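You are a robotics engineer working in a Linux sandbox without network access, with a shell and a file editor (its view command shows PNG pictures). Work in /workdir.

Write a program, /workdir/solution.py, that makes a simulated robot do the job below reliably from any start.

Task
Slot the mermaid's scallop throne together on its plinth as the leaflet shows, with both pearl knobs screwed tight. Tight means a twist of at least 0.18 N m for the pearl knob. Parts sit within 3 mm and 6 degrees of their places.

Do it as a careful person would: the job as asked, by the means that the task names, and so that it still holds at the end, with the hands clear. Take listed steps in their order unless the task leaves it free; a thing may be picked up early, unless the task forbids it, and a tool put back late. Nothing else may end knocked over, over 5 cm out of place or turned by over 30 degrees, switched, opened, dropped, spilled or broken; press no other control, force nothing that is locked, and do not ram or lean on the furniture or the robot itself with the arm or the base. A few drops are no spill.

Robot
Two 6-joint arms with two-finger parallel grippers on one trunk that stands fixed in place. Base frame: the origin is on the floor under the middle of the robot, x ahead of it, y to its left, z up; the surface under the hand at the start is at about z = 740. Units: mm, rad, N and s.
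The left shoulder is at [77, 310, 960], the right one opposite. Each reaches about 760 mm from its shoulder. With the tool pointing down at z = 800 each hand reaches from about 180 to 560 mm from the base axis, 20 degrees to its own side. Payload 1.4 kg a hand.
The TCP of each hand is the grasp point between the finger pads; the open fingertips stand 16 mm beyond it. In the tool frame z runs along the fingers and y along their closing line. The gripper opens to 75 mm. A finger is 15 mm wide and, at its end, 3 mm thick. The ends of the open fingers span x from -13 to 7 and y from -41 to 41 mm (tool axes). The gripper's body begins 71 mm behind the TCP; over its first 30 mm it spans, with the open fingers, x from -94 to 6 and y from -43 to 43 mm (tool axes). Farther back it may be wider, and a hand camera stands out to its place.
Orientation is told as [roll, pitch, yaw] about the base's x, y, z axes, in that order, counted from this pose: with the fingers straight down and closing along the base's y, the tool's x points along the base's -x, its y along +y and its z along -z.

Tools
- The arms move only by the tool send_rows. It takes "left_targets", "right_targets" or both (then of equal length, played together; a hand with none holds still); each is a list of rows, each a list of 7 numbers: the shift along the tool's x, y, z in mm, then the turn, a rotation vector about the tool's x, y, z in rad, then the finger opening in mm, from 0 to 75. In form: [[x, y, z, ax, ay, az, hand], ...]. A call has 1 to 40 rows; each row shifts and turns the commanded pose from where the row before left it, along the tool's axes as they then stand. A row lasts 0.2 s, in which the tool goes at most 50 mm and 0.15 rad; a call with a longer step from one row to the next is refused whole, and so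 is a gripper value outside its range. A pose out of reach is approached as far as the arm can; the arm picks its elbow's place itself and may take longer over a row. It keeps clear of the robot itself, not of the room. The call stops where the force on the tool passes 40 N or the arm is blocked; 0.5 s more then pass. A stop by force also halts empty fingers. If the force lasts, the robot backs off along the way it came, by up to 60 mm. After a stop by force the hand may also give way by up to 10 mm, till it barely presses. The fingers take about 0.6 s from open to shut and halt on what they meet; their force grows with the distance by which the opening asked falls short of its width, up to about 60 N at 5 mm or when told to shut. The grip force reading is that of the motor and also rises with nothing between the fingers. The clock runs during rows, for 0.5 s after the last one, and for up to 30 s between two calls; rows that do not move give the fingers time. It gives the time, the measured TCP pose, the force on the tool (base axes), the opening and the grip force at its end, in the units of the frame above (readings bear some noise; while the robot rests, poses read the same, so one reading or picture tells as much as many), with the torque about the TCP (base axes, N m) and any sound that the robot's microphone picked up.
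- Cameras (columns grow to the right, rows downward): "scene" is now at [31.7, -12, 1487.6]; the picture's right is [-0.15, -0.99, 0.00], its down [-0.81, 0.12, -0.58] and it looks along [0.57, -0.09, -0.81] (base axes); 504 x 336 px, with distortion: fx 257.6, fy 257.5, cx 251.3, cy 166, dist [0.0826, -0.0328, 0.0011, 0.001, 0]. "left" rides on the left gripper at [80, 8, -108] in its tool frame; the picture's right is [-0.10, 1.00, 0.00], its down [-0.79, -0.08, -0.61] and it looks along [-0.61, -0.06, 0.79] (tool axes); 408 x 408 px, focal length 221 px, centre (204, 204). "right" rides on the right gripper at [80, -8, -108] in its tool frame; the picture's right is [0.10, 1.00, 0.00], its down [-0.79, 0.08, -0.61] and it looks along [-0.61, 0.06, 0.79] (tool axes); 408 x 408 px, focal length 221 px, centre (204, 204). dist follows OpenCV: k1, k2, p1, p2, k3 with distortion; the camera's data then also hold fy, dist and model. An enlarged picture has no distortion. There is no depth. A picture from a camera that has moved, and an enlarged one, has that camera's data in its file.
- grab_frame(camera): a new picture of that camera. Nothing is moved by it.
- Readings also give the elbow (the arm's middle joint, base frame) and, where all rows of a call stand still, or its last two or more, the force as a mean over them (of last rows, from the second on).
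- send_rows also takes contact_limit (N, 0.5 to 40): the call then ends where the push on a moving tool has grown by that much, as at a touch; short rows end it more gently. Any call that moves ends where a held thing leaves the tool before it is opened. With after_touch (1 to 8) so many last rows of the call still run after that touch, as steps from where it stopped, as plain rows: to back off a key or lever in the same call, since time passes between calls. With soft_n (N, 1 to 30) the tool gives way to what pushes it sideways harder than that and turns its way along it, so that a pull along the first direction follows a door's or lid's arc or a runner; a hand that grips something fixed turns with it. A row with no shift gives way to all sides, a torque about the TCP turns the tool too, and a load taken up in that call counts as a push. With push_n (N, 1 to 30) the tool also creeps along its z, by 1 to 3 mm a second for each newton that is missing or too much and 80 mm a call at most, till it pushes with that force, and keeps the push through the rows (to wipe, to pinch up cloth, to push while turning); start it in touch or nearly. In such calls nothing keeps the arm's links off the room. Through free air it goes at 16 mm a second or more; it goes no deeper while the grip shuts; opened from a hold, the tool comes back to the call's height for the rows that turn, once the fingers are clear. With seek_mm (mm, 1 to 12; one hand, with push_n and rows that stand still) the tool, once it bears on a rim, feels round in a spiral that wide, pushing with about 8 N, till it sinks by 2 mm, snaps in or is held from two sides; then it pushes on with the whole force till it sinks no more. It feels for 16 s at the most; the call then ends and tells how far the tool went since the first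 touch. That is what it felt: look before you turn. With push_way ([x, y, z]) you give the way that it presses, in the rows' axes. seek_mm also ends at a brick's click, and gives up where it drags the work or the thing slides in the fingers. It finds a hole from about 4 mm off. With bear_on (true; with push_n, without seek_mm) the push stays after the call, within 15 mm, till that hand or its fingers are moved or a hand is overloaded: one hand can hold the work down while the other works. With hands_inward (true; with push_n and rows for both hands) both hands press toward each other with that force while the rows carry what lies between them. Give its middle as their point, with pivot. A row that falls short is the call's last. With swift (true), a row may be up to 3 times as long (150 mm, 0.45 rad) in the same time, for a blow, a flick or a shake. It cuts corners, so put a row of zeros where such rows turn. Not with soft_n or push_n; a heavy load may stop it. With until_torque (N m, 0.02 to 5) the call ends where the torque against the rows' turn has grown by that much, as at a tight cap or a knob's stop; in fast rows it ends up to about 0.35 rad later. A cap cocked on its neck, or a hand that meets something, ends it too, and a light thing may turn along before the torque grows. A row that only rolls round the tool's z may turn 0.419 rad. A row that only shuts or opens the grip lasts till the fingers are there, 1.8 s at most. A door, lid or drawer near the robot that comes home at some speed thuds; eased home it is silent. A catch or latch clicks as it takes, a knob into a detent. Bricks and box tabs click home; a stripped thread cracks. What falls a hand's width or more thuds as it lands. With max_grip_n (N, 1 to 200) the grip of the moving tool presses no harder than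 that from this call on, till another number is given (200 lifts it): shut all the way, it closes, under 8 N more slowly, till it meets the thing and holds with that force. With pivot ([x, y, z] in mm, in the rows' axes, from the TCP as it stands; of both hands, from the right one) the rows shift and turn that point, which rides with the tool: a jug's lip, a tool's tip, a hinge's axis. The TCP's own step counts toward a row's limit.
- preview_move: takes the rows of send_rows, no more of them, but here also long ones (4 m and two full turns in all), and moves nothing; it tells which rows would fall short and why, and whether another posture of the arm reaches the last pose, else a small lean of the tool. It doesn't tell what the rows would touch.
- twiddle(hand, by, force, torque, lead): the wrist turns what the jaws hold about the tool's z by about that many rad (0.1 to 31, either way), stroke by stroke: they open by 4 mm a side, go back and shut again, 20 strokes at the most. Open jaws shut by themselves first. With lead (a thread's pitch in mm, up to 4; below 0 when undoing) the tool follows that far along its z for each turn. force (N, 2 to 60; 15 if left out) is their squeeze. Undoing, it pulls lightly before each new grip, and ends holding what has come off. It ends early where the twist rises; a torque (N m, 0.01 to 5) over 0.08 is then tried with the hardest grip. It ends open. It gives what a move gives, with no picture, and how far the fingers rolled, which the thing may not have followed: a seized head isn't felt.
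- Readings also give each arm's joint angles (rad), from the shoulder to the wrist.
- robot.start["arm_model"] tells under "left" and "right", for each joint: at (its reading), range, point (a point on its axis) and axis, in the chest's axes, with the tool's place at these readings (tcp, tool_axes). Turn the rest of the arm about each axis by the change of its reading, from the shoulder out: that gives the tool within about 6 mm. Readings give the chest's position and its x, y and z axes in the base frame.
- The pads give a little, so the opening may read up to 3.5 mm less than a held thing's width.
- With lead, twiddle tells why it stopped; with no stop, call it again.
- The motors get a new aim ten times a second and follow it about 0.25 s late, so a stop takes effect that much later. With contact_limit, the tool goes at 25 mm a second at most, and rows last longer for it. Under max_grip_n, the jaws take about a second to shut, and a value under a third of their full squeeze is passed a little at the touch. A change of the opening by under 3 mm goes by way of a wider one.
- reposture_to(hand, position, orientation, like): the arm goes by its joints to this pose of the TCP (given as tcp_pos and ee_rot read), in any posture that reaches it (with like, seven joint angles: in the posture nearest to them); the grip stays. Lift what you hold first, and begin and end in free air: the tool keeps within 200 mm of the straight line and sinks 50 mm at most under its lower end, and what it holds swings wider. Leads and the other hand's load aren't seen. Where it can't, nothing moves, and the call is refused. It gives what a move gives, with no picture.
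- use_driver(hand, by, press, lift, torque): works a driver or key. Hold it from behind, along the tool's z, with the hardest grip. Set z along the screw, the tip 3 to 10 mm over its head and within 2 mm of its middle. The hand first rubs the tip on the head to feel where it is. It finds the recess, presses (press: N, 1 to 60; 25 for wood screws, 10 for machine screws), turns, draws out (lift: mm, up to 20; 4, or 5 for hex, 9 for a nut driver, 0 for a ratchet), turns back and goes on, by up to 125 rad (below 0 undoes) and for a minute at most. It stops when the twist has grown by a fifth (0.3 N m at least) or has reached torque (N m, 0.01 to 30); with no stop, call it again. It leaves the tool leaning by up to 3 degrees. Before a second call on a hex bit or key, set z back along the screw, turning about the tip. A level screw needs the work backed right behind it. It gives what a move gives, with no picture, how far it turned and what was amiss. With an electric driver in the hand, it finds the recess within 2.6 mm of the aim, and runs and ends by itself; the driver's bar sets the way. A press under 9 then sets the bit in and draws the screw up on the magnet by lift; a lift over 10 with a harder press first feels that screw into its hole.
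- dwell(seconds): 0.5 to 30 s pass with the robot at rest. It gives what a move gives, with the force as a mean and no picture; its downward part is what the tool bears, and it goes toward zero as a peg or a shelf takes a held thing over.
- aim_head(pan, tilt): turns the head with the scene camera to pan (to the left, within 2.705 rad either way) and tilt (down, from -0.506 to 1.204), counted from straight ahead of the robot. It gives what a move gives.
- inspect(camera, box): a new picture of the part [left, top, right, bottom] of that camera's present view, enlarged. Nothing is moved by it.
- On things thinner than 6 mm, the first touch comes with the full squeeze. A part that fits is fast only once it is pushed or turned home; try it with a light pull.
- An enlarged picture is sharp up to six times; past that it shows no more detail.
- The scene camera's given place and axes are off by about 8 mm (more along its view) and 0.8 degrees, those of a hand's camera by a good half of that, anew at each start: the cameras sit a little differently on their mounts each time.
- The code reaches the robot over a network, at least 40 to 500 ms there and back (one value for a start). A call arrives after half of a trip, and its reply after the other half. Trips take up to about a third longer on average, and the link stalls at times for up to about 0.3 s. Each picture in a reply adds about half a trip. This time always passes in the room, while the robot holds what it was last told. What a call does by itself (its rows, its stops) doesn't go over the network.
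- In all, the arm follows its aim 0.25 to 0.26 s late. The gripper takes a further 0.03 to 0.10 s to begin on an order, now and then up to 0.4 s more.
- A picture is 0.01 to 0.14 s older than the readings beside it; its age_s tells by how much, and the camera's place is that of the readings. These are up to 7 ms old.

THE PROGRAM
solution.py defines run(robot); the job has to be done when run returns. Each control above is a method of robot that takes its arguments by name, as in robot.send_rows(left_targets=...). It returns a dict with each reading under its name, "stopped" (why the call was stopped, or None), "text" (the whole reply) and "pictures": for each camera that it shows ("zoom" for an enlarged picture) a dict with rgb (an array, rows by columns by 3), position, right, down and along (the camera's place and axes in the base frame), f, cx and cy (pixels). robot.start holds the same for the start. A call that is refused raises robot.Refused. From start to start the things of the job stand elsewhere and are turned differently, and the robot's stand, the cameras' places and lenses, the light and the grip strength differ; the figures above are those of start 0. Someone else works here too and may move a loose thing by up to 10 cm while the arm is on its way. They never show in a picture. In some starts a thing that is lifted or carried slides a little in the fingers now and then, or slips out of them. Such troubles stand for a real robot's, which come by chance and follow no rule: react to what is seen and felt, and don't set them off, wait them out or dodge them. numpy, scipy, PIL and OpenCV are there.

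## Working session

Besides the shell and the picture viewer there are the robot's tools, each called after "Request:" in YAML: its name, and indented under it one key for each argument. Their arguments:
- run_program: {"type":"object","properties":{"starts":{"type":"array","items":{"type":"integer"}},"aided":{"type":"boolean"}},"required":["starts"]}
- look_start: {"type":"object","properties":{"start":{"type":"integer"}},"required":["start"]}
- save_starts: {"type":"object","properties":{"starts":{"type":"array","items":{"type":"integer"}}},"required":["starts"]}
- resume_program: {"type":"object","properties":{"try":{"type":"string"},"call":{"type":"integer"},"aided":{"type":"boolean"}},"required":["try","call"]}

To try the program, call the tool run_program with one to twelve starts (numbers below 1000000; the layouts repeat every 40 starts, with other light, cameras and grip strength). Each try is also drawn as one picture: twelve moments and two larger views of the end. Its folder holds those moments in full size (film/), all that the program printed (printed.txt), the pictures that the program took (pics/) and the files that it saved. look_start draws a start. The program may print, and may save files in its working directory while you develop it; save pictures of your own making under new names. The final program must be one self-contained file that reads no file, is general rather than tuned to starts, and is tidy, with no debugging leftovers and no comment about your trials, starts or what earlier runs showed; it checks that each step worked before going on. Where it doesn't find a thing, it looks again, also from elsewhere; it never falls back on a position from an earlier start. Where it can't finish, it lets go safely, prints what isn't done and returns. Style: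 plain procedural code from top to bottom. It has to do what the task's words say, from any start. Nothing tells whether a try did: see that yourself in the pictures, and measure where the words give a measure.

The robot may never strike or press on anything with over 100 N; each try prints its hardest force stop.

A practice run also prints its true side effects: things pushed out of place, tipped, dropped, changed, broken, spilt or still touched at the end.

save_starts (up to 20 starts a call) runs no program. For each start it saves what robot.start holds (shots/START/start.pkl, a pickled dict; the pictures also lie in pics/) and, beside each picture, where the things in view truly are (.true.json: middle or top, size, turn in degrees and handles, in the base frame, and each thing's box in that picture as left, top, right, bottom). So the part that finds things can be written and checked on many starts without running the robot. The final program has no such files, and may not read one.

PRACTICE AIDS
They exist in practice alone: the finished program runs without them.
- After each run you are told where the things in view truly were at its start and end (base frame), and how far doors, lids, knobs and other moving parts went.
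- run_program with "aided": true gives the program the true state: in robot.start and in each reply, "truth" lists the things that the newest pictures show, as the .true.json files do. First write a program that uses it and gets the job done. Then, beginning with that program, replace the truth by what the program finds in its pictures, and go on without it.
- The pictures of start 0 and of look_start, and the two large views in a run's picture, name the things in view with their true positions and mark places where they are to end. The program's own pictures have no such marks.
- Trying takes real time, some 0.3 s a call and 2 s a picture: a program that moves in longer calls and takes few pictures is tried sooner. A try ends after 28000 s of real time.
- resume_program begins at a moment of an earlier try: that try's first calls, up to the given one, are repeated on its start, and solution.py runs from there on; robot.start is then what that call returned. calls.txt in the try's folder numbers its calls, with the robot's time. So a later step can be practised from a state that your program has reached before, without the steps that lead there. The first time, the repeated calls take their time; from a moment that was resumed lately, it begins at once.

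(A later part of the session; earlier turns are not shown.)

```bash
cd /workdir && cat src/a_geometry.py src/b_shapes.py src/d_arm.py
```

```text
"""Builds the scallop throne: panels, rails, seat, knobs, ribs and cushion, in the leaflet's order."""
from functools import lru_cache
from itertools import product

import cv2
import numpy as np
from numpy.lib.stride_tricks import sliding_window_view
from scipy.spatial import ConvexHull
from scipy.spatial.transform import Rotation


# ---------------------------------------------------------------- poses (4 x 4, mm)

def frame(x=0., y=0., z=0., roll=0., pitch=0., yaw=0.):
    """The pose at a place, turned by degrees about x, then y, then z."""
    a, b, c = np.radians((roll, pitch, yaw))
    sa, ca, sb, cb, sc, cc = np.sin(a), np.cos(a), np.sin(b), np.cos(b), np.sin(c), np.cos(c)
    return np.array([[cc * cb, cc * sb * sa - sc * ca, cc * sb * ca + sc * sa, x],
                     [sc * cb, sc * sb * sa + cc * ca, sc * sb * ca - cc * sa, y],
                     [-sb, cb * sa, cb * ca, z],
                     [0, 0, 0, 1]])


def inv(pose):
    back = np.eye(4)
    back[:3, :3] = pose[:3, :3].T
    back[:3, 3] = -pose[:3, 3] @ pose[:3, :3]
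    return back


def from_step(step):
    """The pose for a shift and a rotation vector."""
    pose = frame(*step[:3])
    pose[:3, :3] = Rotation.from_rotvec(step[3:]).as_matrix()
    return pose


def to_step(pose):
    return np.r_[pose[:3, 3], Rotation.from_matrix(pose[:3, :3]).as_rotvec()]


def carry(pose, points):
    return np.asarray(points, float) @ pose[:3, :3].T + pose[:3, 3]


def heading(pose):
    return np.degrees(np.arctan2(pose[1, 0], pose[0, 0]))


def gap(a, b):
    """The distance (mm) and the angle (degrees) between two poses."""
    step = to_step(inv(a) @ b)
    return np.linalg.norm(step[:3]), np.degrees(np.linalg.norm(step[3:]))


def wrap(degrees):
    return (degrees + 180) % 360 - 180


# ---------------------------------------------------------------- shapes of the things
# A shape holds convex solids, which block sight and motion, and points along its edges. An edge point is a row of
# place, direction, the normals of its two faces and its kind.

CREASE, RIM, OUTLINE = 0, 1, 2


def edge(a, b, first, second, kind=CREASE, step=4., least=1):
    a, b = np.array(a, float), np.array(b, float)
    length = np.linalg.norm(b - a)
    count = max(least, round(length / step))
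    along = (np.arange(count) + 1.5) / (count + 2)
    return np.c_[a + along[:, None] * (b - a), np.tile(np.r_[(b - a) / length, first, second, kind], (count, 1))]


def ring(x, y, radius, sides=16):
    return [(x + radius * np.cos(a), y + radius * np.sin(a)) for a in np.arange(sides) * 2 * np.pi / sides]


def oblong(x, y, length, width):
    return [(x + i * length / 2, y + j * width / 2) for i, j in ((-1, -1), (1, -1), (1, 1), (-1, 1))]


def layers(outline, *heights):
    return np.array([(x, y, z) for z in heights for x, y in outline], float)


def rim(outline, z, least=4):
    """The edges round a hole, which is darker than the face that it is in."""
    points = layers(outline, z)
    return np.vstack([edge(a, b, (0, 0, 1), (0, 0, 1), RIM, 4., least) for a, b in zip(points, np.roll(points, -1, 0))])


def prism(outline, low, high, step=4., least=1):
    """The edges of an anticlockwise outline raised from low to high."""
    points = layers(outline, 0)
    sides = np.roll(points, -1, 0) - points
    normals = np.cross(sides, (0, 0, 1)) / np.linalg.norm(sides, axis=1)[:, None]
    rows = []
    for point, side, normal, before in zip(points, sides, normals, np.roll(normals, 1, 0)):
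        for z, face in ((low, -1), (high, 1)):
            rows.append(edge(point + (0, 0, z), point + side + (0, 0, z), (0, 0, face), normal, CREASE, step))
        rows.append(edge(point + (0, 0, low), point + (0, 0, high), before, normal,
                         CREASE if before @ normal < .8 else OUTLINE, step, least))
    return np.vstack(rows)


def rounded(points, step=3.):
    """The edges of a smooth convex solid, which show only where they are its outline."""
    hull = ConvexHull(points)
    normals = hull.equations[:, :3]
    return np.vstack([edge(*hull.points[np.intersect1d(hull.simplices[i], hull.simplices[j])], normals[i], normals[j],
                           OUTLINE, step)
                      for i, near in enumerate(hull.neighbors) for j in near
                      if i < j and normals[i] @ normals[j] < .9999])


def bounds(solid):
    """The planes of a convex solid's faces and of the box round it."""
    box = np.vstack([np.c_[np.eye(3), -solid.max(0)], np.c_[-np.eye(3), solid.min(0)]])
    return np.unique(np.vstack([ConvexHull(solid).equations, box]).round(5), axis=0)


def shape(edges, solids):
    return dict(edges=np.vstack(edges), solids=solids, planes=[bounds(solid) for solid in solids])


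def moved_edges(pose, edges):
    turned = (edges[:, 3:12].reshape(-1, 3) @ pose[:3, :3].T).reshape(-1, 9)
    return np.c_[carry(pose, edges[:, :3]), turned, edges[:, 12]]


def moved_planes(pose, planes):
    return planes @ inv(pose)


def plate(outline, pieces, step=6.):
    """A 6 mm plate that stands in its x-z plane."""
    upright = frame(roll=90)
    return shape([moved_edges(upright, prism(outline, -3, 3, step, 5))],
                 [carry(upright, layers(piece, -3, 3)) for piece in pieces])


def notched_plate(length, height, notch, top):
    """A plate with two notches, 15 mm deep, in its top or bottom; its origin is the middle of its foot."""
    stops = (length / 2, notch + 3.4, notch - 3.4, 3.4 - notch, -3.4 - notch, -length / 2)
    levels = (0, 0, 15, 15, 0, 0, 15, 15, 0, 0)
    outline = [(-length / 2, 0), (length / 2, 0)] + [(x, height - z) for x, z in zip(np.repeat(stops, 2)[1:-1], levels)]
    pieces = [oblong(0, height / 2 - 7.5, length, height - 15)]
    pieces += [oblong((a + b) / 2, height / 2, a - b, height) for a, b in zip(stops[::2], stops[1::2])]
    if top:
        return plate(outline, pieces)
    return plate([(-x, height - z) for x, z in outline], [[(-x, height - z) for x, z in piece] for piece in pieces])


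def rib_plate(x, z, half, cap, lean):
    """A rib that leans to +x, given by its head; its origin is the middle of its shoulder."""
    head = carry(frame(x, z, yaw=-lean), [(half * np.cos(a), cap * np.sin(a), 0) for a in np.linspace(0, np.pi, 9)])
    blade = [(9.35, 0), *head[:, :2], (-9.35, 0)]
    return plate([(-6, 0), (-6, -TENON), (6, -TENON), (6, 0)] + blade, [blade, oblong(0, -TENON / 2 + 1, 12, TENON + 2)], 3.)


def board(length, width, height, holes):
    outline = oblong(0, 0, length, width)
    return [prism(outline, 0, height, 6.)] + [rim(hole, height, 16 // len(hole)) for hole in holes], [layers(outline, 0, height)]


TABLE = 740.
TENON = 16.
POSTS = ((-68, -35), (68, -35))
POST_TOP = 97.
HEADS = dict(purple=(32.9, 39.9, 10.4, 12.7, 42), orange=(35.7, 64.1, 14.7, 13.2, 28),
             yellow=(23.9, 84.6, 18.8, 13.5, 15), pink=(0, 93.2, 20.6, 13.9, 0))
ROWS = (-63, -21, 21, 63)
KNOB_PROFILE = ((9.3, 0), (13.2, 4), (13.2, 17), (11.3, 21), (5.5, 24))


def make_shapes():
    shapes = {colour: rib_plate(*head) for colour, head in HEADS.items()}
    shapes['panel'] = notched_plate(90, 70, 28, True)
    shapes['rail'] = notched_plate(116, 30, 45, False)
    edges, solids = board(190, 150, 20, [oblong(x, 0, 6.8, 90.8) for x in (-45, 45)])
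    shapes['plinth'] = shape(edges + [prism(ring(*post, 2.9), 20, POST_TOP - 1) for post in POSTS],
                             solids + [layers(ring(*post, 2.9, 8), 20, POST_TOP) for post in POSTS])
    edges, solids = board(170, 110, 7, [ring(*post, 3.7) for post in POSTS])
    comb = oblong(0, 40, 156, 22)
    shapes['seat'] = shape(edges + [prism(comb, 7, 23, 6.)] + [rim(oblong(21 * k, 40, 12.8, 6.8), 23) for k in range(-3, 4)],
                           solids + [layers(comb, 6, 23)])
    shapes['rib rack'] = shape(*board(200, 160, 22, [oblong(x, y, 12.8, 7.1) for x in (-75, 25) for y in ROWS]))
    shapes['plate rack'] = shape(*board(140, 160, 16, [oblong(0, y, 122, 7.2) for y in ROWS]))
    barrel = np.vstack([layers(ring(0, 0, radius, 20), z) for radius, z in KNOB_PROFILE])
    shapes['knob'] = shape([rounded(barrel)], [barrel[::2]])
    outline = np.array([np.sign(point) * np.abs(point) ** .5 * (42, 27) for point in ring(0, 0, 1, 32)])
    barrel = np.vstack([layers(outline, 6, 9), layers(outline * .93, 0, 16)])
    shapes['cushion'] = shape([rounded(barrel)], [barrel[::2]])
    return shapes


SHAPES = make_shapes()


# ---------------------------------------------------------------- the arms' joints

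SIDES = dict(left=-1, right=1)
LOWEST = np.array([-2.583, -1.536, .035, -1.536, .035, -2.059])
HIGHEST = np.array([3.019, 2.059, 3.054, 1.536, 3.107, 2.059])
STIFFNESS = np.array([80, 80, 80, 10, 10, 10])
UPPER_ARM, FOREARM = 264., np.hypot(245, 60)
FLANGE = frame(166.3, 0, -44, pitch=90)
DOWN = frame(pitch=180)


def shoulder(hand):
    return np.array([60., -300 * SIDES[hand], 960])


def links(hand, joints):
    """The poses of the six links and of the tool."""
    side, (a, b, c, d, e, f) = SIDES[hand], np.degrees(joints)
    poses = [frame(*shoulder(hand), yaw=side * a)]
    for step in (frame(20, pitch=b), frame(z=UPPER_ARM, pitch=c - 90), frame(245, 0, 60, pitch=d),
                 frame(74, yaw=side * (90 - e)), frame(roll=side * f), FLANGE):
        poses.append(poses[-1] @ step)
    return poses


def solve(hand, poses):
    """The joint angles for one or many poses of the tool, and how many mm the arm could still stretch."""
    side, wrist = SIDES[hand], poses @ inv(FLANGE)
    x, y, z = np.moveaxis(wrist[..., :3, 3] - shoulder(hand), -1, 0)
    pan = np.arctan2(y, x)
    ahead = np.cos(pan)[..., None] * wrist[..., 0, :3] + np.sin(pan)[..., None] * wrist[..., 1, :3]
    aside = np.cos(pan)[..., None] * wrist[..., 1, :3] - np.sin(pan)[..., None] * wrist[..., 0, :3]
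    pitch = np.arctan2(-wrist[..., 2, 0], ahead[..., 0])
    up = np.sin(pitch)[..., None] * ahead + np.cos(pitch)[..., None] * wrist[..., 2, :3]
    out, rise = np.hypot(x, y) - 20 - 74 * np.cos(pitch), z + 74 * np.sin(pitch)
    span = np.hypot(out, rise)
    bend = np.arccos(np.clip((span ** 2 - UPPER_ARM ** 2 - FOREARM ** 2) / (2 * UPPER_ARM * FOREARM), -1, 1))
    upper = np.arctan2(out, rise) - np.arctan2(FOREARM * np.sin(bend), UPPER_ARM + FOREARM * np.cos(bend))
    elbow = bend + np.arctan2(60, 245)
    joints = np.stack([side * pan, upper, elbow, pitch - upper - elbow + np.pi / 2,
                       np.pi / 2 - side * np.arcsin(aside[..., 0].clip(-1, 1)),
                       side * np.arctan2(up[..., 1], up[..., 2])], -1)
    return joints, UPPER_ARM + FOREARM - span


def leeway(hand, poses):
    """How far the poses are from the end of the arm's reach, in mm; a degree at a joint's limit counts 2 mm."""
    joints, slack = solve(hand, poses)
    return np.minimum(slack, 2 * np.degrees(np.minimum(joints - LOWEST, HIGHEST - joints).min(-1)))


def jacobian(hand, joints):
    poses, side = links(hand, joints), SIDES[hand]
    axes = [pose[:3, k] * sign for pose, k, sign in zip(poses, (2, 1, 1, 1, 2, 0), (side, 1, 1, 1, -side, side))]
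    return np.array([np.r_[np.cross(axis, poses[-1][:3, 3] - pose[:3, 3]), axis] for axis, pose in zip(axes, poses)]).T


def pointing(place, yaw=0., pitch=0.):
    """The tool's pose with the fingers down, raised forward by pitch and then turned by yaw."""
    return frame(*place, pitch=-pitch, yaw=yaw) @ DOWN


def nudged(pose, step):
    """A pose shifted, and turned about its own origin, in the base's axes."""
    return frame(*(pose[:3, 3] + step[:3])) @ from_step(np.r_[0, 0, 0, step[3:]]) @ frame(*-pose[:3, 3]) @ pose


def between(a, b):
    """The step that nudges pose a into pose b."""
    return np.r_[b[:3, 3] - a[:3, 3], to_step(b @ inv(a))[3:]]
```

```bash
cd /workdir && cat src/c_vision.py src/e_world.py
```

```text
# ---------------------------------------------------------------- matching shapes to pictures
# A view is a picture with its camera's pose and lens. Blockers are the planes of solids that may hide an edge.

def make_view(rgb, pose, focal, cx, cy):
    image = cv2.GaussianBlur(rgb.astype(np.float32), (0, 0), .7)
    gain = 130 / max(40., float(np.percentile(image, 75)))
    return dict(image=image * gain, gain=gain, pose=pose, focal=focal, centre=np.array([cx, cy]) - .5)


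def project(view, points):
    local = carry(inv(view['pose']), points)
    return local[:, :2] / np.maximum(local[:, 2:], 1.) * view['focal'] + view['centre'], local


def hidden(points, eye, blockers):
    """Tells for each point whether a solid lies between it and the eye."""
    blockers = [planes for planes in blockers if (planes @ np.r_[eye, 1]).max() > 0]
    if not blockers or not len(points):
        return np.zeros(len(points), bool)
    planes, starts = np.vstack(blockers), np.cumsum([0] + [len(planes) for planes in blockers[:-1]])
    height = points @ planes[:, :3].T + planes[:, 3] + .4
    rise = (eye - points) @ planes[:, :3].T
    cross = -height / np.where(abs(rise) < 1e-9, 1e-9, rise)
    enter = np.maximum.reduceat(np.where(rise < 0, cross, 0), starts, 1)
    leave = np.minimum.reduceat(np.where(rise >= 0, cross, 1), starts, 1)
    return (enter.clip(0) < leave.clip(None, 1)).any(1)


def seen_edges(view, form, pose, blockers):
    """The edge points of a shape at a pose that the view can show."""
    eye = carry(inv(pose), view['pose'][:3, 3])
    edges = form['edges']
    sight = eye - edges[:, :3]
    first, second = (sight * edges[:, 6:9]).sum(1) > 0, (sight * edges[:, 9:12]).sum(1) > 0
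    edges = edges[np.where(edges[:, 12] == OUTLINE, first ^ second, first | second)]
    edges = edges[~hidden(edges[:, :3], eye, form['planes'])]
    return edges[~hidden(carry(pose, edges[:, :3]), view['pose'][:3, 3], blockers)]


def edge_pixels(view, edges, pose):
    """Each edge point's pixel, its normal in the picture, its place before the camera, and whether it's in the frame."""
    pixels, local = project(view, carry(pose, edges[:, :3]))
    along = project(view, carry(pose, edges[:, :3] + .01 * edges[:, 3:6]))[0] - pixels
    normals = along[:, ::-1] * (1, -1) / (np.linalg.norm(along, axis=1)[:, None] + 1e-12)
    inside = (pixels > 3).all(1) & (pixels < np.array(view['image'].shape[1::-1]) - 4).all(1) & (local[:, 2] > 20)
    return pixels, normals, local, inside


def edge_offsets(view, pixels, normals, kinds, reach):
    """How far along each normal the picture has a step of colour; infinite where it has none."""
    steps = np.arange(-reach - 1.5, reach + 1.51, .5)
    profile = 0
    for aside in (-1.5, 0, 1.5):
        at = (pixels + aside * normals[:, ::-1] * (1, -1))[:, None] + steps[:, None] * normals[:, None]
        profile = profile + cv2.remap(view['image'], at.astype(np.float32), None, cv2.INTER_LINEAR,
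                                      borderMode=cv2.BORDER_REPLICATE) / 3
    change = profile[:, 2:] - profile[:, :-2]
    strength = np.where((kinds == RIM)[:, None] & (change.sum(2) > 0), 0, np.linalg.norm(change, axis=2))
    before, middle, after, steps = strength[:, :-2], strength[:, 1:-1], strength[:, 2:], steps[2:-2]
    merit = np.where((middle >= before) & (middle >= after) & (middle > 3),
                     np.sqrt(middle) * np.exp(-(steps / reach) ** 2), 0)
    best = np.arange(len(pixels)), merit.argmax(1)
    before, middle, after = before[best], middle[best], after[best]
    offsets = steps[best[1]] + .25 * (before - after) / np.minimum(before - 2 * middle + after, -1e-6)
    return np.where(merit[best] > 0, offsets, np.inf)


def refine(views, edge_sets, pose, guess, spread, reaches=(4, 3, 2, 2, 1.5)):
    """Draws a pose onto the edges in the views, within spread (mm and degrees, own axes) of the guess.

    Returns the pose, the share of its edge points that each view bears out, and its remaining spread.
    """
    stiffness = 1 / (np.array(spread, float) * np.r_[1, 1, 1, np.radians((1, 1, 1))] + 1e-6) ** 2
    for reach in reaches:
        slopes, misses, scales, shares = [np.zeros((0, 6))], [[]], [[]], []
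        for view, edges in zip(views, edge_sets):
            pixels, normals, local, inside = edge_pixels(view, edges, pose)
            if inside.sum() < 3:
                shares.append(0.)
                continue
            edges, pixels, normals, local = edges[inside], pixels[inside], normals[inside], local[inside]
            grain = max(1., view['focal'] / 600) ** .5
            miss = edge_offsets(view, pixels, normals, edges[:, 12], reach * grain)
            shares.append(np.exp(-(miss / grain) ** 2).mean())
            slope = np.c_[normals, -(normals * local[:, :2]).sum(1) / local[:, 2]] * (view['focal'] / local[:, 2:])
            slope = slope @ view['pose'][:3, :3].T @ pose[:3, :3]
            found = np.isfinite(miss)
            slopes.append(np.c_[slope, np.cross(edges[:, :3], slope)][found])
            misses.append(miss[found])
            scales.append(np.full(found.sum(), reach * grain / 4))
        slopes, misses, scales = np.vstack(slopes), np.concatenate(misses), np.concatenate(scales)
        drift, step = to_step(inv(guess) @ pose), np.zeros(6)
        for widen in (3, 2, 1, 1):
            weights = .25 / (scales ** 2 + ((misses - slopes @ step) / widen) ** 2)
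            normal = slopes.T @ (slopes * weights[:, None]) + np.diag(stiffness)
            step = np.linalg.solve(normal, slopes.T @ (weights * misses) - stiffness * drift)
        pose = pose @ from_step(step)
    return pose, np.array(shares), np.sqrt(np.diag(np.linalg.inv(normal))) * np.r_[1, 1, 1, np.degrees((1, 1, 1))]


def direction_maps(view, blur):
    """For twelve directions, how clearly each pixel lies near an edge that faces that way."""
    if blur in view:
        return view[blur]
    image = cv2.GaussianBlur(view['image'], (0, 0), .7)
    gx, gy = cv2.Sobel(image, -1, 1, 0) / 8, cv2.Sobel(image, -1, 0, 1) / 8
    xx, xy, yy = (gx * gx).sum(2), (gx * gy).sum(2), (gy * gy).sum(2)
    size = np.sqrt(xx + yy)
    maps = np.array([((xx * np.cos(a) ** 2 + xy * np.sin(2 * a) + yy * np.sin(a) ** 2) / (size ** 2 + 1e-6)) ** 6
                     * size / (size + 4) for a in np.arange(12) * np.pi / 12], np.float32)
    view[blur] = np.array([cv2.GaussianBlur(layer, (0, 0), blur) for layer in maps - maps.mean(0)])
    return view[blur]


def sweep(view, trials, reach, stride, count):
    """Slides each trial (edge points, pose) over the picture by up to reach pixels; returns the best poses."""
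    half = int(np.ceil(reach / stride))
    margin = 2 * half * stride
    maps = np.pad(direction_maps(view, max(1., .7 * stride)), ((0, 0), (margin, margin), (margin, margin)))
    windows = sliding_window_view(maps, (margin + 1, margin + 1), (1, 2))[..., ::stride, ::stride]
    peaks = []
    for edges, pose in trials:
        edges = edges[::len(edges) // 300 + 1]
        pixels, normals, local, _ = edge_pixels(view, edges, pose)
        corners = np.round(pixels).astype(int) + half * stride
        near = (corners >= 0).all(1) & (corners < windows.shape[2:0:-1]).all(1)
        if near.sum() < 5:
            continue
        ways = np.round(np.arctan2(normals[near, 1], normals[near, 0]) * 12 / np.pi).astype(int) % 12
        votes = windows[ways, corners[near, 1], corners[near, 0]].sum(0) / len(edges)
        rows, columns = np.nonzero(votes == cv2.dilate(votes, np.ones((5, 5))))
        for k in np.argsort(-votes[rows, columns])[:count]:
            shift = np.array([columns[k] - half, rows[k] - half, 0]) * stride * np.median(local[near, 2]) / view['focal']
            peaks.append((votes[rows[k], columns[k]], frame(*view['pose'][:3, :3] @ shift) @ pose))
    best = []
    for _, pose in sorted(peaks, key=lambda peak: -peak[0]):
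        if len(best) < count and all(np.any(np.array(gap(pose, other)) > (3, 3)) for other in best):
            best.append(pose)
    return best


def locate(views, form, guess, spread, blockers, reach=0., turns=(0,), depths=(0,)):
    """The pose of a shape near a guess, as refine gives it; the first view is searched reach mm round."""
    edge_sets = [seen_edges(view, form, guess, blocking) for view, blocking in zip(views, blockers)]
    starts = [guess]
    if reach and len(edge_sets[0]):
        view = views[0]
        middle = carry(guess, edge_sets[0][:, :3].mean(0))
        sight = middle - view['pose'][:3, 3]
        distance = np.linalg.norm(sight)
        sight /= distance
        trials = [(edge_sets[0], frame(*middle) @ from_step(np.r_[sight * depth, sight * np.radians(turn)])
                   @ frame(*-middle) @ guess) for turn in turns for depth in depths]
        pixels = reach * view['focal'] / distance
        starts += sweep(view, trials, pixels, int(pixels // 25) + 1, 4)
    fits = [refine(views, edge_sets, start, guess, spread) for start in starts]
    return max(fits, key=lambda fit: fit[1] @ [len(edges) for edges in edge_sets])



def support(view, edges, poses):
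    """How well the view bears out the edge points at each of many poses that differ little."""
    _, normals, _, inside = edge_pixels(view, edges, poses[len(poses) // 2])
    ways = np.round(np.arctan2(normals[inside, 1], normals[inside, 0]) * 12 / np.pi).astype(int) % 12
    local = (inv(view['pose']) @ poses)[:, :3] @ np.c_[edges[inside, :3], np.ones(inside.sum())].T
    x, y = np.round(local[:, :2] / local[:, 2:] * view['focal'] + view['centre'][:, None]).astype(int).transpose(1, 0, 2)
    maps = direction_maps(view, 1.5)
    return maps[ways, y.clip(0, maps.shape[1] - 1), x.clip(0, maps.shape[2] - 1)].sum(1)

# ---------------------------------------------------------------- what is known of the room
# Each thing has a kind of shape and a pose on its holder: another thing, a hand, or None for the room.

THINGS = {}
ARMS = {}
ROBOT = {}


class Trouble(Exception):
    """A step did not work."""


def read_pose(hand):
    reply = ROBOT['reply']
    return frame(*reply[hand + '_tcp_pos'], *np.degrees(reply[hand + '_ee_rot'])) @ DOWN


def width(hand):
    return ROBOT['reply'][hand + '_gripper_width']


def error_likeness(a, b):
    """How the errors of the tool's pose in two postures go together."""
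    (joints_a, jacobian_a), (joints_b, jacobian_b) = a, b
    near = np.exp(-((joints_a - joints_b) ** 2).sum() / 2)
    return (jacobian_a @ jacobian_b.T * (.03 ** 2 + .012 ** 2 * near)
            + np.diag([15, 15, 8, .01, .01, .02]) ** 2 + np.diag([5, 5, 3, .004, .004, .007]) ** 2 * near)


def arm_error(hand, pose):
    """The step from a pose as read to the true pose, learned from the hand camera's sightings."""
    sightings = ARMS[hand]['sightings']
    if not sightings:
        return np.zeros(6)
    joints = solve(hand, pose)[0]
    here = joints, jacobian(hand, joints)
    learned = np.hstack([error_likeness(here, posture) for posture, _ in sightings]) @ ARMS[hand]['weights']
    return learned + ARMS[hand]['rest'] * np.exp(-((joints - sightings[-1][0][0]) ** 2).sum() / .5)


def learn_error(hand, true_pose):
    arm, read = ARMS[hand], read_pose(hand)
    joints = solve(hand, read)[0]
    arm['sightings'] = [old for old in arm['sightings'] if abs(old[0][0] - joints).max() > .08][-24:]
    arm['sightings'].append(((joints, jacobian(hand, joints)), between(read, true_pose)))
    postures, errors = zip(*arm['sightings'])
    noise = np.array([1.5, 1.5, 1, .005, .005, .006]) ** 2
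    likeness = np.block([[error_likeness(a, b) for b in postures] for a in postures])
    arm['weights'] = np.linalg.solve(likeness + np.diag(np.tile(noise, len(errors))), np.concatenate(errors))
    arm['rest'] = noise * arm['weights'][-6:]


def tool_pose(hand):
    read = read_pose(hand)
    return nudged(read, arm_error(hand, read))


def as_read(hand, pose):
    """What the readings will say with the tool truly at this pose."""
    read = pose
    for _ in range(3):
        read = nudged(pose, -arm_error(hand, read))
    return read


def place(name):
    if name is None or name in SIDES:
        return tool_pose(name) if name else np.eye(4)
    return place(THINGS[name]['on']) @ THINGS[name]['pose']


def put(name, pose, on):
    THINGS[name].update(on=on, pose=inv(place(on)) @ pose)


def family(name):
    """A thing and all that rests on it."""
    return [name] + [member for other, thing in THINGS.items() if thing['on'] == name for member in family(other)]


def form_of(name):
    return SHAPES[THINGS[name]['kind']]


def joined(parts):
    """One shape from pairs of shape and pose."""
    return dict(edges=np.vstack([moved_edges(pose, form['edges']) for form, pose in parts]),
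                planes=[moved_planes(pose, planes) for form, pose in parts for planes in form['planes']],
                solids=[carry(pose, solid) for form, pose in parts for solid in form['solids']])


def whole(name):
    return joined([(form_of(member), inv(place(name)) @ place(member)) for member in family(name)])


def block(x0, x1, y0, y1, z0, z1):
    return layers(oblong((x0 + x1) / 2, (y0 + y1) / 2, x1 - x0, y1 - y0), z0, z1)


def wire(solids, step=8.):
    """A shape from solids alone, with points along their sides."""
    return shape([rounded(solid, step) for solid in solids], solids)


FINGER = wire([np.vstack([block(-7, 7, -.5, 3.5, 16, 16), block(-31, 7, -.5, 8.5, -12, -12)]),
               np.vstack([block(-31, 7, 0, 8.5, -12, -12), block(-72, 7, 1, 24, -49, -49), block(-95, 7, 2, 25, -66, -66)])])
PALM = wire([block(-95, 7, -47, 47, -105, -65), block(-85, -3, -40, 40, -250, -105), block(-10, 75, -14, 14, -135, -112),
             block(66, 102, -24, 24, -134, -96)], 12.)
LIMBS = [wire(solids, 30.) for solids in ([block(-35, 35, -35, 35, 0, 300)],
                                          [block(-35, 70, -34, 34, -30, 85), block(40, 275, -27, 27, 33, 90)],
                                          [block(-30, 105, -32, 32, -28, 65)])]
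DECK = wire([block(-100, 175, -400, 400, 790, 855)], 20.)


@lru_cache
def gripper(opening):
    mirror = np.diag([1., -1, 1, 1])
    return joined([(PALM, np.eye(4)), (FINGER, frame(y=opening / 2)), (FINGER, mirror @ frame(y=opening / 2))])


@lru_cache
def claw(opening):
    """The gripper as it may bump into things, with the gap between its fingers filled."""
    return joined([(PALM, np.eye(4)),
                   (wire([np.vstack([carry(frame(y=opening / 2), solid) * (1, side, 1) for side in (-1, 1)])
                          for solid in FINGER['solids']]), np.eye(4))])


def arm_parts(hand):
    poses = links(hand, solve(hand, read_pose(hand))[0])
    return [(gripper(round(width(hand))), tool_pose(hand)), *zip(LIMBS, poses[1:])]


def blockers(skip=()):
    """The planes of all known solids but those of the things to skip."""
    parts = [(form_of(name), place(name)) for name in THINGS if name not in skip]
    parts += arm_parts('left') + arm_parts('right') + [(DECK, np.eye(4))]
    return [moved_planes(pose, planes) for form, pose in parts for planes in form['planes']]


def obstacle(form, pose):
    points = carry(pose, np.vstack([form['edges'][::2, :3], *form['solids']]))
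    return points, [moved_planes(pose, planes) for planes in form['planes']], points.min(0), points.max(0)


def obstacles(skip=()):
    return [obstacle(DECK, np.eye(4))] + [obstacle(form_of(name), place(name)) for name in THINGS if name not in skip]


def outside(points, solids):
    return min((planes[:, :3] @ points.T + planes[:, 3:]).max(0).min() for planes in solids)


def clearance(form, pose, room, most=40.):
    """How far a shape at a pose is from the obstacles, up to most mm."""
    points, planes, low, high = obstacle(form, pose)
    for other_points, other_planes, other_low, other_high in room:
        if (other_low < high + most).all() and (other_high > low - most).all():
            most = min(most, outside(points, other_planes), outside(other_points, planes))
    return most


def over_table(form, pose):
    return carry(pose, np.vstack(form['solids']))[:, 2].min() - TABLE


def reach(hand, poses):
    """The arm's leeway at many true poses that lie near each other."""
    poses = np.array(poses)
    error = arm_error(hand, poses.reshape(-1, 4, 4)[poses.size // 32])
    read = from_step(np.r_[0, 0, 0, -error[3:]]) @ poses
    read[..., :3, 3] = poses[..., :3, 3] - error[:3]
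    return leeway(hand, read)
```

```bash
cd /workdir && cat src/f_survey.py src/g_motion.py
```

```text
# ---------------------------------------------------------------- finding the things with the head camera

BOARDS = ('plinth', 'seat', 'plate rack', 'rib rack')
MAP_FAR, MAP_LEFT, MAP_SCALE, MAP_SIZE = 780., 520., 1.5, (820, 440)
ON_TABLE = (30, 30, .001, .001, .001, 10)
NEAR_TABLE = (30, 30, 8, .8, .8, 10)
FREE = (30, 30, 30, 5, 5, 8)
SURE = .6  # the share of a board's edges that a picture must bear out


def camera_pose(picture):
    pose = frame(*picture['position'])
    pose[:3, :3] = Rotation.from_matrix(np.c_[picture['right'], picture['down'], picture['along']]).as_matrix()
    return pose


def enlarged(camera, pose, lens, points, least):
    """A view by a camera at this pose of the part of its picture that holds the points."""
    size = np.array(lens['rgb'].shape[1::-1])
    pixels = project(dict(pose=pose, focal=lens['f'], centre=np.array([lens['cx'], lens['cy']])), points)[0].clip(0, size)
    half = size / 2 * np.clip((np.ptp(pixels, axis=0) / size).max(), least, .95)
    middle = ((pixels.min(0) + pixels.max(0)) / 2).clip(half, size - half)
    box = [int(round(value)) for value in (*(middle - half), *(middle + half))]
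    picture = ROBOT['controls'].inspect(camera=camera, box=box)['pictures']['zoom']
    return make_view(picture['rgb'], pose, picture['f'], picture['cx'], picture['cy'])


def head_view(points):
    return enlarged('scene', ROBOT['head'], ROBOT['lens'], points, 1 / 6)


def surround(name, margin):
    """The corners of a box round a thing and all that rests on it."""
    points = np.vstack(whole(name)['solids'])
    return carry(place(name), block(*np.c_[points.min(0) - margin, points.max(0) + margin].ravel()))


def map_from(views):
    """A view of the table from straight above a camera, pieced together from its pictures."""
    eye = views[0]['pose'][:3, 3]
    pose, focal = frame(*eye, roll=180, yaw=-90), (eye[2] - TABLE) / MAP_SCALE
    centre = np.array([MAP_LEFT - eye[1], MAP_FAR - eye[0]]) / MAP_SCALE
    image = np.zeros((*MAP_SIZE[::-1], 3), np.float32)
    for view in views:
        into, out_of = ([[f, 0, c[0]], [0, f, c[1]], [0, 0, 1]] for f, c in ((focal, centre), (view['focal'], view['centre'])))
        warp = into @ pose[:3, :3].T @ view['pose'][:3, :3] @ np.linalg.inv(out_of)
        cv2.warpPerspective(view['image'] / view['gain'], warp, MAP_SIZE, image, cv2.INTER_LINEAR, cv2.BORDER_TRANSPARENT)
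    return dict(image=image * (130 / float(np.percentile(image[image > 0], 75))), pose=pose, focal=focal, centre=centre)


def table_map():
    return map_from([head_view(layers(oblong(430, y, 540, 420), TABLE)) for y in (-440, 280, -80)])


def map_point(chart, pixel, height):
    """The point at this height over the table that a pixel of the map shows."""
    ray = chart['pose'][:3, :3] @ np.r_[(np.array(pixel) - chart['centre']) / chart['focal'], 1]
    return chart['pose'][:3, 3] + ray * (TABLE + height - chart['pose'][2, 3]) / ray[2]


def covered(chart, names, margin=0):
    """The map's pixels that these things and the grippers hide."""
    mask = np.zeros(chart['image'].shape[:2], np.uint8)
    for form, pose in [(form_of(name), place(name)) for name in names] + [arm_parts(hand)[0] for hand in ARMS]:
        for solid in form['solids']:
            pixels, local = project(chart, carry(pose, solid))
            if local[:, 2].min() > 20:
                cv2.fillConvexPoly(mask, cv2.convexHull(pixels.round().astype(np.int32)), 1)
    return cv2.dilate(mask, np.ones((2 * margin + 1,) * 2)) > 0


def loose_boards():
    return [name for name in BOARDS if THINGS[name]['on'] is None]


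def on_boards():
    return [member for name in loose_boards() for member in family(name)]


def flat(pose):
    return frame(*pose[:2, 3], TABLE, yaw=heading(pose))


def bare_table(chart):
    """The map's pixels that show bare table: the smooth stretch of one tint next to the boards."""
    image = cv2.GaussianBlur(chart['image'], (0, 0), 1) + 5
    boards = covered(chart, on_boards(), 2)
    beside = (cv2.dilate(boards.astype(np.uint8), np.ones((41, 41))) > 0) & ~boards
    tint, light = image / image.mean(2, keepdims=True), np.log(image.mean(2))
    slope = np.hypot(cv2.Sobel(light, -1, 1, 0), cv2.Sobel(light, -1, 0, 1)) / 8
    plain = (abs(tint - np.median(tint[beside], 0)).max(2) < .06) & (slope < .025) & ~boards
    plain = cv2.morphologyEx((plain & (light > np.median(light[beside]) - .6)).astype(np.uint8), cv2.MORPH_OPEN, np.ones((5, 5)))
    count, labels = cv2.connectedComponents(plain, connectivity=4)
    return np.isin(labels, 1 + np.nonzero(np.bincount(labels[beside], minlength=count)[1:] > 300)[0])


def board_on_map(chart, name):
    """The best match of a board's outline and holes anywhere on the map."""
    base, form = form_of(name), whole(name)
    turns = (0,) if name == 'seat' else (0, 180)
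    trials = []
    for y in (-420, -80, 260):
        for yaw in range(0, 360 // len(turns), 5):
            pose = frame(430, y, TABLE, yaw=yaw)
            edges = seen_edges(chart, base, pose, [])
            trials.append((edges[edges[:, 2] < 25], pose))
    fits = [locate([chart], form, flat(pose) @ frame(yaw=turn), NEAR_TABLE, [[]])
            for pose in sweep(chart, trials, 180, 3, 8) for turn in turns]
    fits = sorted(fits, key=lambda fit: -fit[1][0])[:4]
    fits = [locate([chart], form, flat(pose), NEAR_TABLE, [[]], 18, (-4, -2, 0, 2, 4))
            for pose, _, _ in fits]
    return max(fits, key=lambda fit: fit[1][0])


def cushion_on_map(chart):
    """The largest patch of deep red, if it's about the cushion's size."""
    red, green, blue = np.moveaxis(cv2.GaussianBlur(chart['image'], (0, 0), 1) + 3, 2, 0)
    mask = (red > 2.1 * green) & (blue > .85 * green) & (blue < .75 * red) & ~covered(chart, family('rib rack')[1:])
    patches = cv2.findContours(cv2.morphologyEx(mask.astype(np.uint8), cv2.MORPH_OPEN, np.ones((5, 5))),
                               cv2.RETR_EXTERNAL, cv2.CHAIN_APPROX_NONE)[0]
    patch = max(patches, key=cv2.contourArea, default=None)
    if patch is None or not 2800 < cv2.contourArea(patch) * MAP_SCALE ** 2 < 7000:
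        return None
    moments = cv2.moments(patch)
    middle = map_point(chart, (moments['m10'] / moments['m00'], moments['m01'] / moments['m00']), 9)
    yaw = -90 - np.degrees(np.arctan2(2 * moments['mu11'], moments['mu20'] - moments['mu02'])) / 2
    return frame(*middle[:2], TABLE, yaw=yaw)


def knobs_on_map(chart):
    """Pale domes of a knob's size that stand on the table and fall off to all sides, the clearest first."""
    image = cv2.GaussianBlur(chart['image'], (0, 0), 1) + 5
    light, tint = np.log(image.mean(2)), image / image.mean(2, keepdims=True)
    bare, boards = bare_table(chart), covered(chart, on_boards())
    coloured = abs(tint - np.median(tint[bare], 0)).max(2) > .12
    glow = cv2.GaussianBlur(light, (0, 0), 5) - cv2.GaussianBlur(light, (0, 0), 9)
    found = []
    for row, column in zip(*np.nonzero((glow == cv2.dilate(glow, np.ones((15, 15)))) & (glow > .005) & ~boards)):
        rings = np.array([ring(row, column, radius) for radius in (4, 7, 10, 12, 14, 22)]).round().astype(int)
        rings = tuple(rings.clip(0, np.array(bare.shape) - 1).transpose(2, 0, 1))
        fall = light[rings][0] - light[rings][2:5].min(0)
        beside = light[rings][5][bare[rings][5]]
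        if (len(beside) > 3 and (bare | boards)[rings][5].mean() > .45 and (coloured & ~boards)[rings][:4].mean() < .08
                and light[rings][0].mean() > np.median(beside) - .06):
            found.append((np.percentile(fall, 15), frame(*map_point(chart, (column, row), 16)[:2], TABLE)))
    return [pose for fall, pose in sorted(found, key=lambda knob: -knob[0]) if fall > .05]


def longest_side(outline, way):
    """The pose on an outline's longest side that faces about this way, with its x pointing outward."""
    hull = ConvexHull(outline)
    lengths = np.linalg.norm(np.diff(hull.points[hull.simplices], axis=1)[:, 0], axis=1)
    x, y, offset = hull.equations[(lengths * (hull.equations[:, :2] @ way > .8)).argmax()]
    return frame(z=TABLE, yaw=np.degrees(np.arctan2(y, x))) @ frame(-offset)


def note_fixture(name, solid, pose, step):
    SHAPES[name], THINGS[name] = wire([solid], step), dict(kind=name, on=None, pose=pose)


def note_clutter(chart):
    """Notes the table's outline, the wall at its right, and whatever else stands on it to keep clear of."""
    known = covered(chart, THINGS, 8)
    free = cv2.morphologyEx((bare_table(chart) | known).astype(np.uint8), cv2.MORPH_CLOSE, np.ones((9, 9)))
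    hull = cv2.convexHull(cv2.findNonZero(bare_table(chart).astype(np.uint8)))
    table = [map_point(chart, pixel, 0)[:2] for pixel in hull[:, 0]]
    ROBOT['table'] = ConvexHull(table).equations
    note_fixture('wall', block(12, 200, -100, 900, 0, 700), longest_side(table, (0, -1)), 100.)
    inside = cv2.erode(cv2.fillConvexPoly(np.zeros_like(free), hull, 1), np.ones((13, 13)))
    rest = cv2.morphologyEx(inside & (1 - free), cv2.MORPH_OPEN, np.ones((11, 11)))
    for number, patch in enumerate(cv2.findContours(rest, cv2.RETR_EXTERNAL, cv2.CHAIN_APPROX_SIMPLE)[0]):
        outline = [map_point(chart, pixel, 0)[:2] for pixel in cv2.approxPolyDP(cv2.convexHull(patch), 3, True)[:, 0]]
        if len(outline) > 2 and np.ptp(outline, axis=0)[1] > 250:
            pose = longest_side(outline, (-1, 0))
            corners = carry(inv(pose), layers(outline, TABLE))
            foot = corners[corners[:, 0] > -25, 1]
            leaflet = [block(-200, front, foot.min(), foot.max(), z, z) for front, z in ((0, 0), (-125, 270))]
            note_fixture(f'leaflet {number}', np.vstack(leaflet), pose, 15.)
        elif len(outline) > 2:
            note_fixture(f'clutter {number}', layers(outline, 0, 35), frame(z=TABLE), 15.)


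def level_head():
    """Corrects the head camera's height and tilt, so that the boards that it has found lie flat on the table."""
    rows, misses = [], []
    for pose in map(place, BOARDS):
        rows += [np.r_[1, pose[0, 3] - 430, pose[1, 3]] / 1.5, (0, 125, 0), (0, 0, 125)]
        misses += [(pose[2, 3] - TABLE) / 1.5, -125 * pose[0, 2], -125 * pose[1, 2]]
    rise, slope_x, slope_y = np.linalg.lstsq(np.array(rows), misses, rcond=None)[0]
    correction = frame(430, 0, TABLE) @ from_step(np.r_[0, 0, -rise, -slope_y, slope_x, 0]) @ frame(-430, 0, -TABLE)
    ROBOT['head'] = correction @ ROBOT['head']
    for name in BOARDS:
        put(name, flat(correction @ place(name)), None)
    return correction


# ---------------------------------------------------------------- moving the arms
# An arm's aim is the pose, as read, that it was last told to take.

UP = np.array([0, 0, 1.])


def act(control, **arguments):
    ROBOT['reply'] = getattr(ROBOT['controls'], control)(**arguments)
    return ROBOT['reply']


def line(a, b, stride, least=1):
    """Poses from a to b, at most stride mm apart."""
    step = between(a, b)
    count = max(least, int(max(np.linalg.norm(step[:3]) / stride, np.linalg.norm(step[3:]) / .1)) + 1)
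    return [nudged(a, step * (k + 1) / count) for k in range(count)]


def play(hand, aims, **options):
    """Leads an arm's aim through these poses, one a row; tells whether it ran to the end."""
    arm = ARMS[hand]
    rows = [[*to_step(inv(a) @ b).tolist(), float(arm['opening'])] for a, b in zip([arm['aim']] + aims, aims)]
    for first in range(0, len(rows), 40):
        reply = act('send_rows', **{hand + '_targets': rows[first:first + 40]}, **options)
        if reply['stopped'] or 'out of reach' in reply['text']:
            arm['aim'] = read_pose(hand)
            return False
    arm['aim'] = aims[-1]
    return True


def grip(hand, opening, force=200):
    ARMS[hand]['opening'] = opening
    play(hand, [ARMS[hand]['aim']] * 2, max_grip_n=force)


def lag(hand):
    """The step from the tool to its aim, which in free air is the joints' sag and friction."""
    return between(read_pose(hand), ARMS[hand]['aim'])


def glide(hand, pose, stride=15.):
    """Moves the tool straight to a true pose, with the lag that it has."""
    return play(hand, line(ARMS[hand]['aim'], nudged(as_read(hand, pose), lag(hand)), stride))


def shift(hand, step, stride=15.):
    """Moves the aim by a step in the base's axes."""
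    aim = ARMS[hand]['aim']
    return play(hand, line(aim, nudged(aim, np.r_[step, np.zeros(6 - len(step))]), stride))


def lift(hand, height, stride=6.):
    """Raises the tool straight up, as far as the arm reaches."""
    aim = ARMS[hand]['aim']
    way = line(aim, frame(z=height) @ aim, stride)
    play(hand, way[:max(1, np.append(leeway(hand, np.array(way)) > 2, False).argmin())])


def settle(hand, pose, within=1.5, tries=3):
    """Makes up for the joints' sag and friction till the tool rests at a true pose."""
    for _ in range(tries):
        miss = between(tool_pose(hand), pose)
        if np.linalg.norm(miss * (1, 1, .6, 50, 50, 50)) < within:
            break
        shift(hand, .8 * miss)


def relax(hand):
    """Takes the load off the joints."""
    play(hand, line(ARMS[hand]['aim'], read_pose(hand), 15))


def pressing(hand, aim, force, point):
    """The aim that makes the soft joints press with this force (N) at a point, while the tool stays where it is."""
    joints = solve(hand, aim)[0]
    wrench = np.r_[force, np.cross(point - aim[:3, 3], force)] / 1000
    return links(hand, joints + jacobian(hand, joints).T @ wrench / STIFFNESS)[-1]


def swing(hand, start, end, arc):
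    """Poses by the joints from start to end, the shoulder raised by arc rad on the way."""
    a, b = solve(hand, np.array([start, end]))[0]
    count = 3
    while True:
        times = np.linspace(0, 1, count + 1)
        eased = times - .8 * np.sin(2 * np.pi * times) / (2 * np.pi)
        direct = a + np.outer(eased, b - a)
        joints = direct + np.outer(np.sin(np.pi * times), arc * np.array([0, -1, -.3, .7, 0, 0]))
        joints = joints.clip(np.minimum(direct, LOWEST + .15), np.maximum(direct, HIGHEST - .15))
        poses = [start] + [links(hand, angles)[-1] for angles in joints[1:-1]] + [end]
        longest = (np.max([gap(*pair) for pair in zip(poses, poses[1:])], 0) / (48, 8.3)).max()
        if longest < 1:
            return poses[1:]
        count = int(count * longest) + 1


def outward(hand, point):
    ray = (point - shoulder(hand)) * (1, 1, 0)
    return ray / np.linalg.norm(ray)


def load(hand):
    """The shape of the gripper and what it holds."""
    return joined([(claw(round(max(width(hand), ARMS[hand]['opening']))), np.eye(4))]
                  + [(form_of(name), THINGS[name]['pose']) for name in family(hand)[1:]])


def route(hand, pose):
    """The aims of the shortest clear way to a true pose."""
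    form, room, ends = load(hand), obstacles(family(hand)), (ARMS[hand]['aim'], as_read(hand, pose))

    def room_at(aim):
        true = nudged(aim, arm_error(hand, aim))
        return min(clearance(form, true, room), over_table(form, true))

    exits = []
    for end in ends:
        least, across = min(room_at(end) - 2, 12), np.cross(outward(hand, end[:3, 3]), UP)
        ways = [(0, [], end)]
        for height in (40, 80, 120):
            for lean in (0, .15, .3):
                top = nudged(end, np.r_[height * UP, lean * across])
                way = line(end, top, 20)
                if leeway(hand, np.array(way)).min() > 5 and min(map(room_at, way)) > least:
                    ways.append((height, way, top))
                    break
        exits.append(ways)
    best = None
    choices = sorted(product(*exits, (0, .15, .3, .5)), key=lambda choice: choice[0][0] + choice[1][0] + 400 * choice[2])
    for (_, way_out, start), (_, way_in, end), arc in choices:
        middle, spare = swing(hand, start, end, arc), 0.
        floors = [(aim, room_at(aim) - 2) for aim in (start, end)]
        for aim in middle[:-1]:
            spare = min(spare, room_at(aim) - min(30, *[floor + .25 * gap(aim, near)[0] for near, floor in floors]))
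            if best and spare <= best[0]:
                break
        else:
            best = spare, way_out + middle + way_in[-2::-1] + [ends[1]] * bool(way_in)
            if spare == 0:
                break
    if best[0] < -22 or leeway(hand, ends[1]) < 0:
        raise Trouble(f'the {hand} arm has no clear way')
    return best[1]


def travel(hand, pose):
    """Takes the tool to a true pose; where a joint comes to its end, it finds a new way from there."""
    for _ in range(3):
        if np.any(np.array(gap(read_pose(hand), ARMS[hand]['aim'])) > (12, 3)):
            ARMS[hand]['aim'] = read_pose(hand)
        if play(hand, route(hand, pose)):
            return
        if ROBOT['reply']['stopped']:
            break
    raise Trouble(f'the {hand} arm was stopped on its way')


def park(hand):
    """Takes an arm out of the way and out of the head camera's sight."""
    pose = pointing((260, -390 * SIDES[hand], 1130), 0, 35)
    if gap(tool_pose(hand), pose)[0] > 60:
        travel(hand, pose)


def other(hand):
    return 'left' if hand == 'right' else 'right'
```

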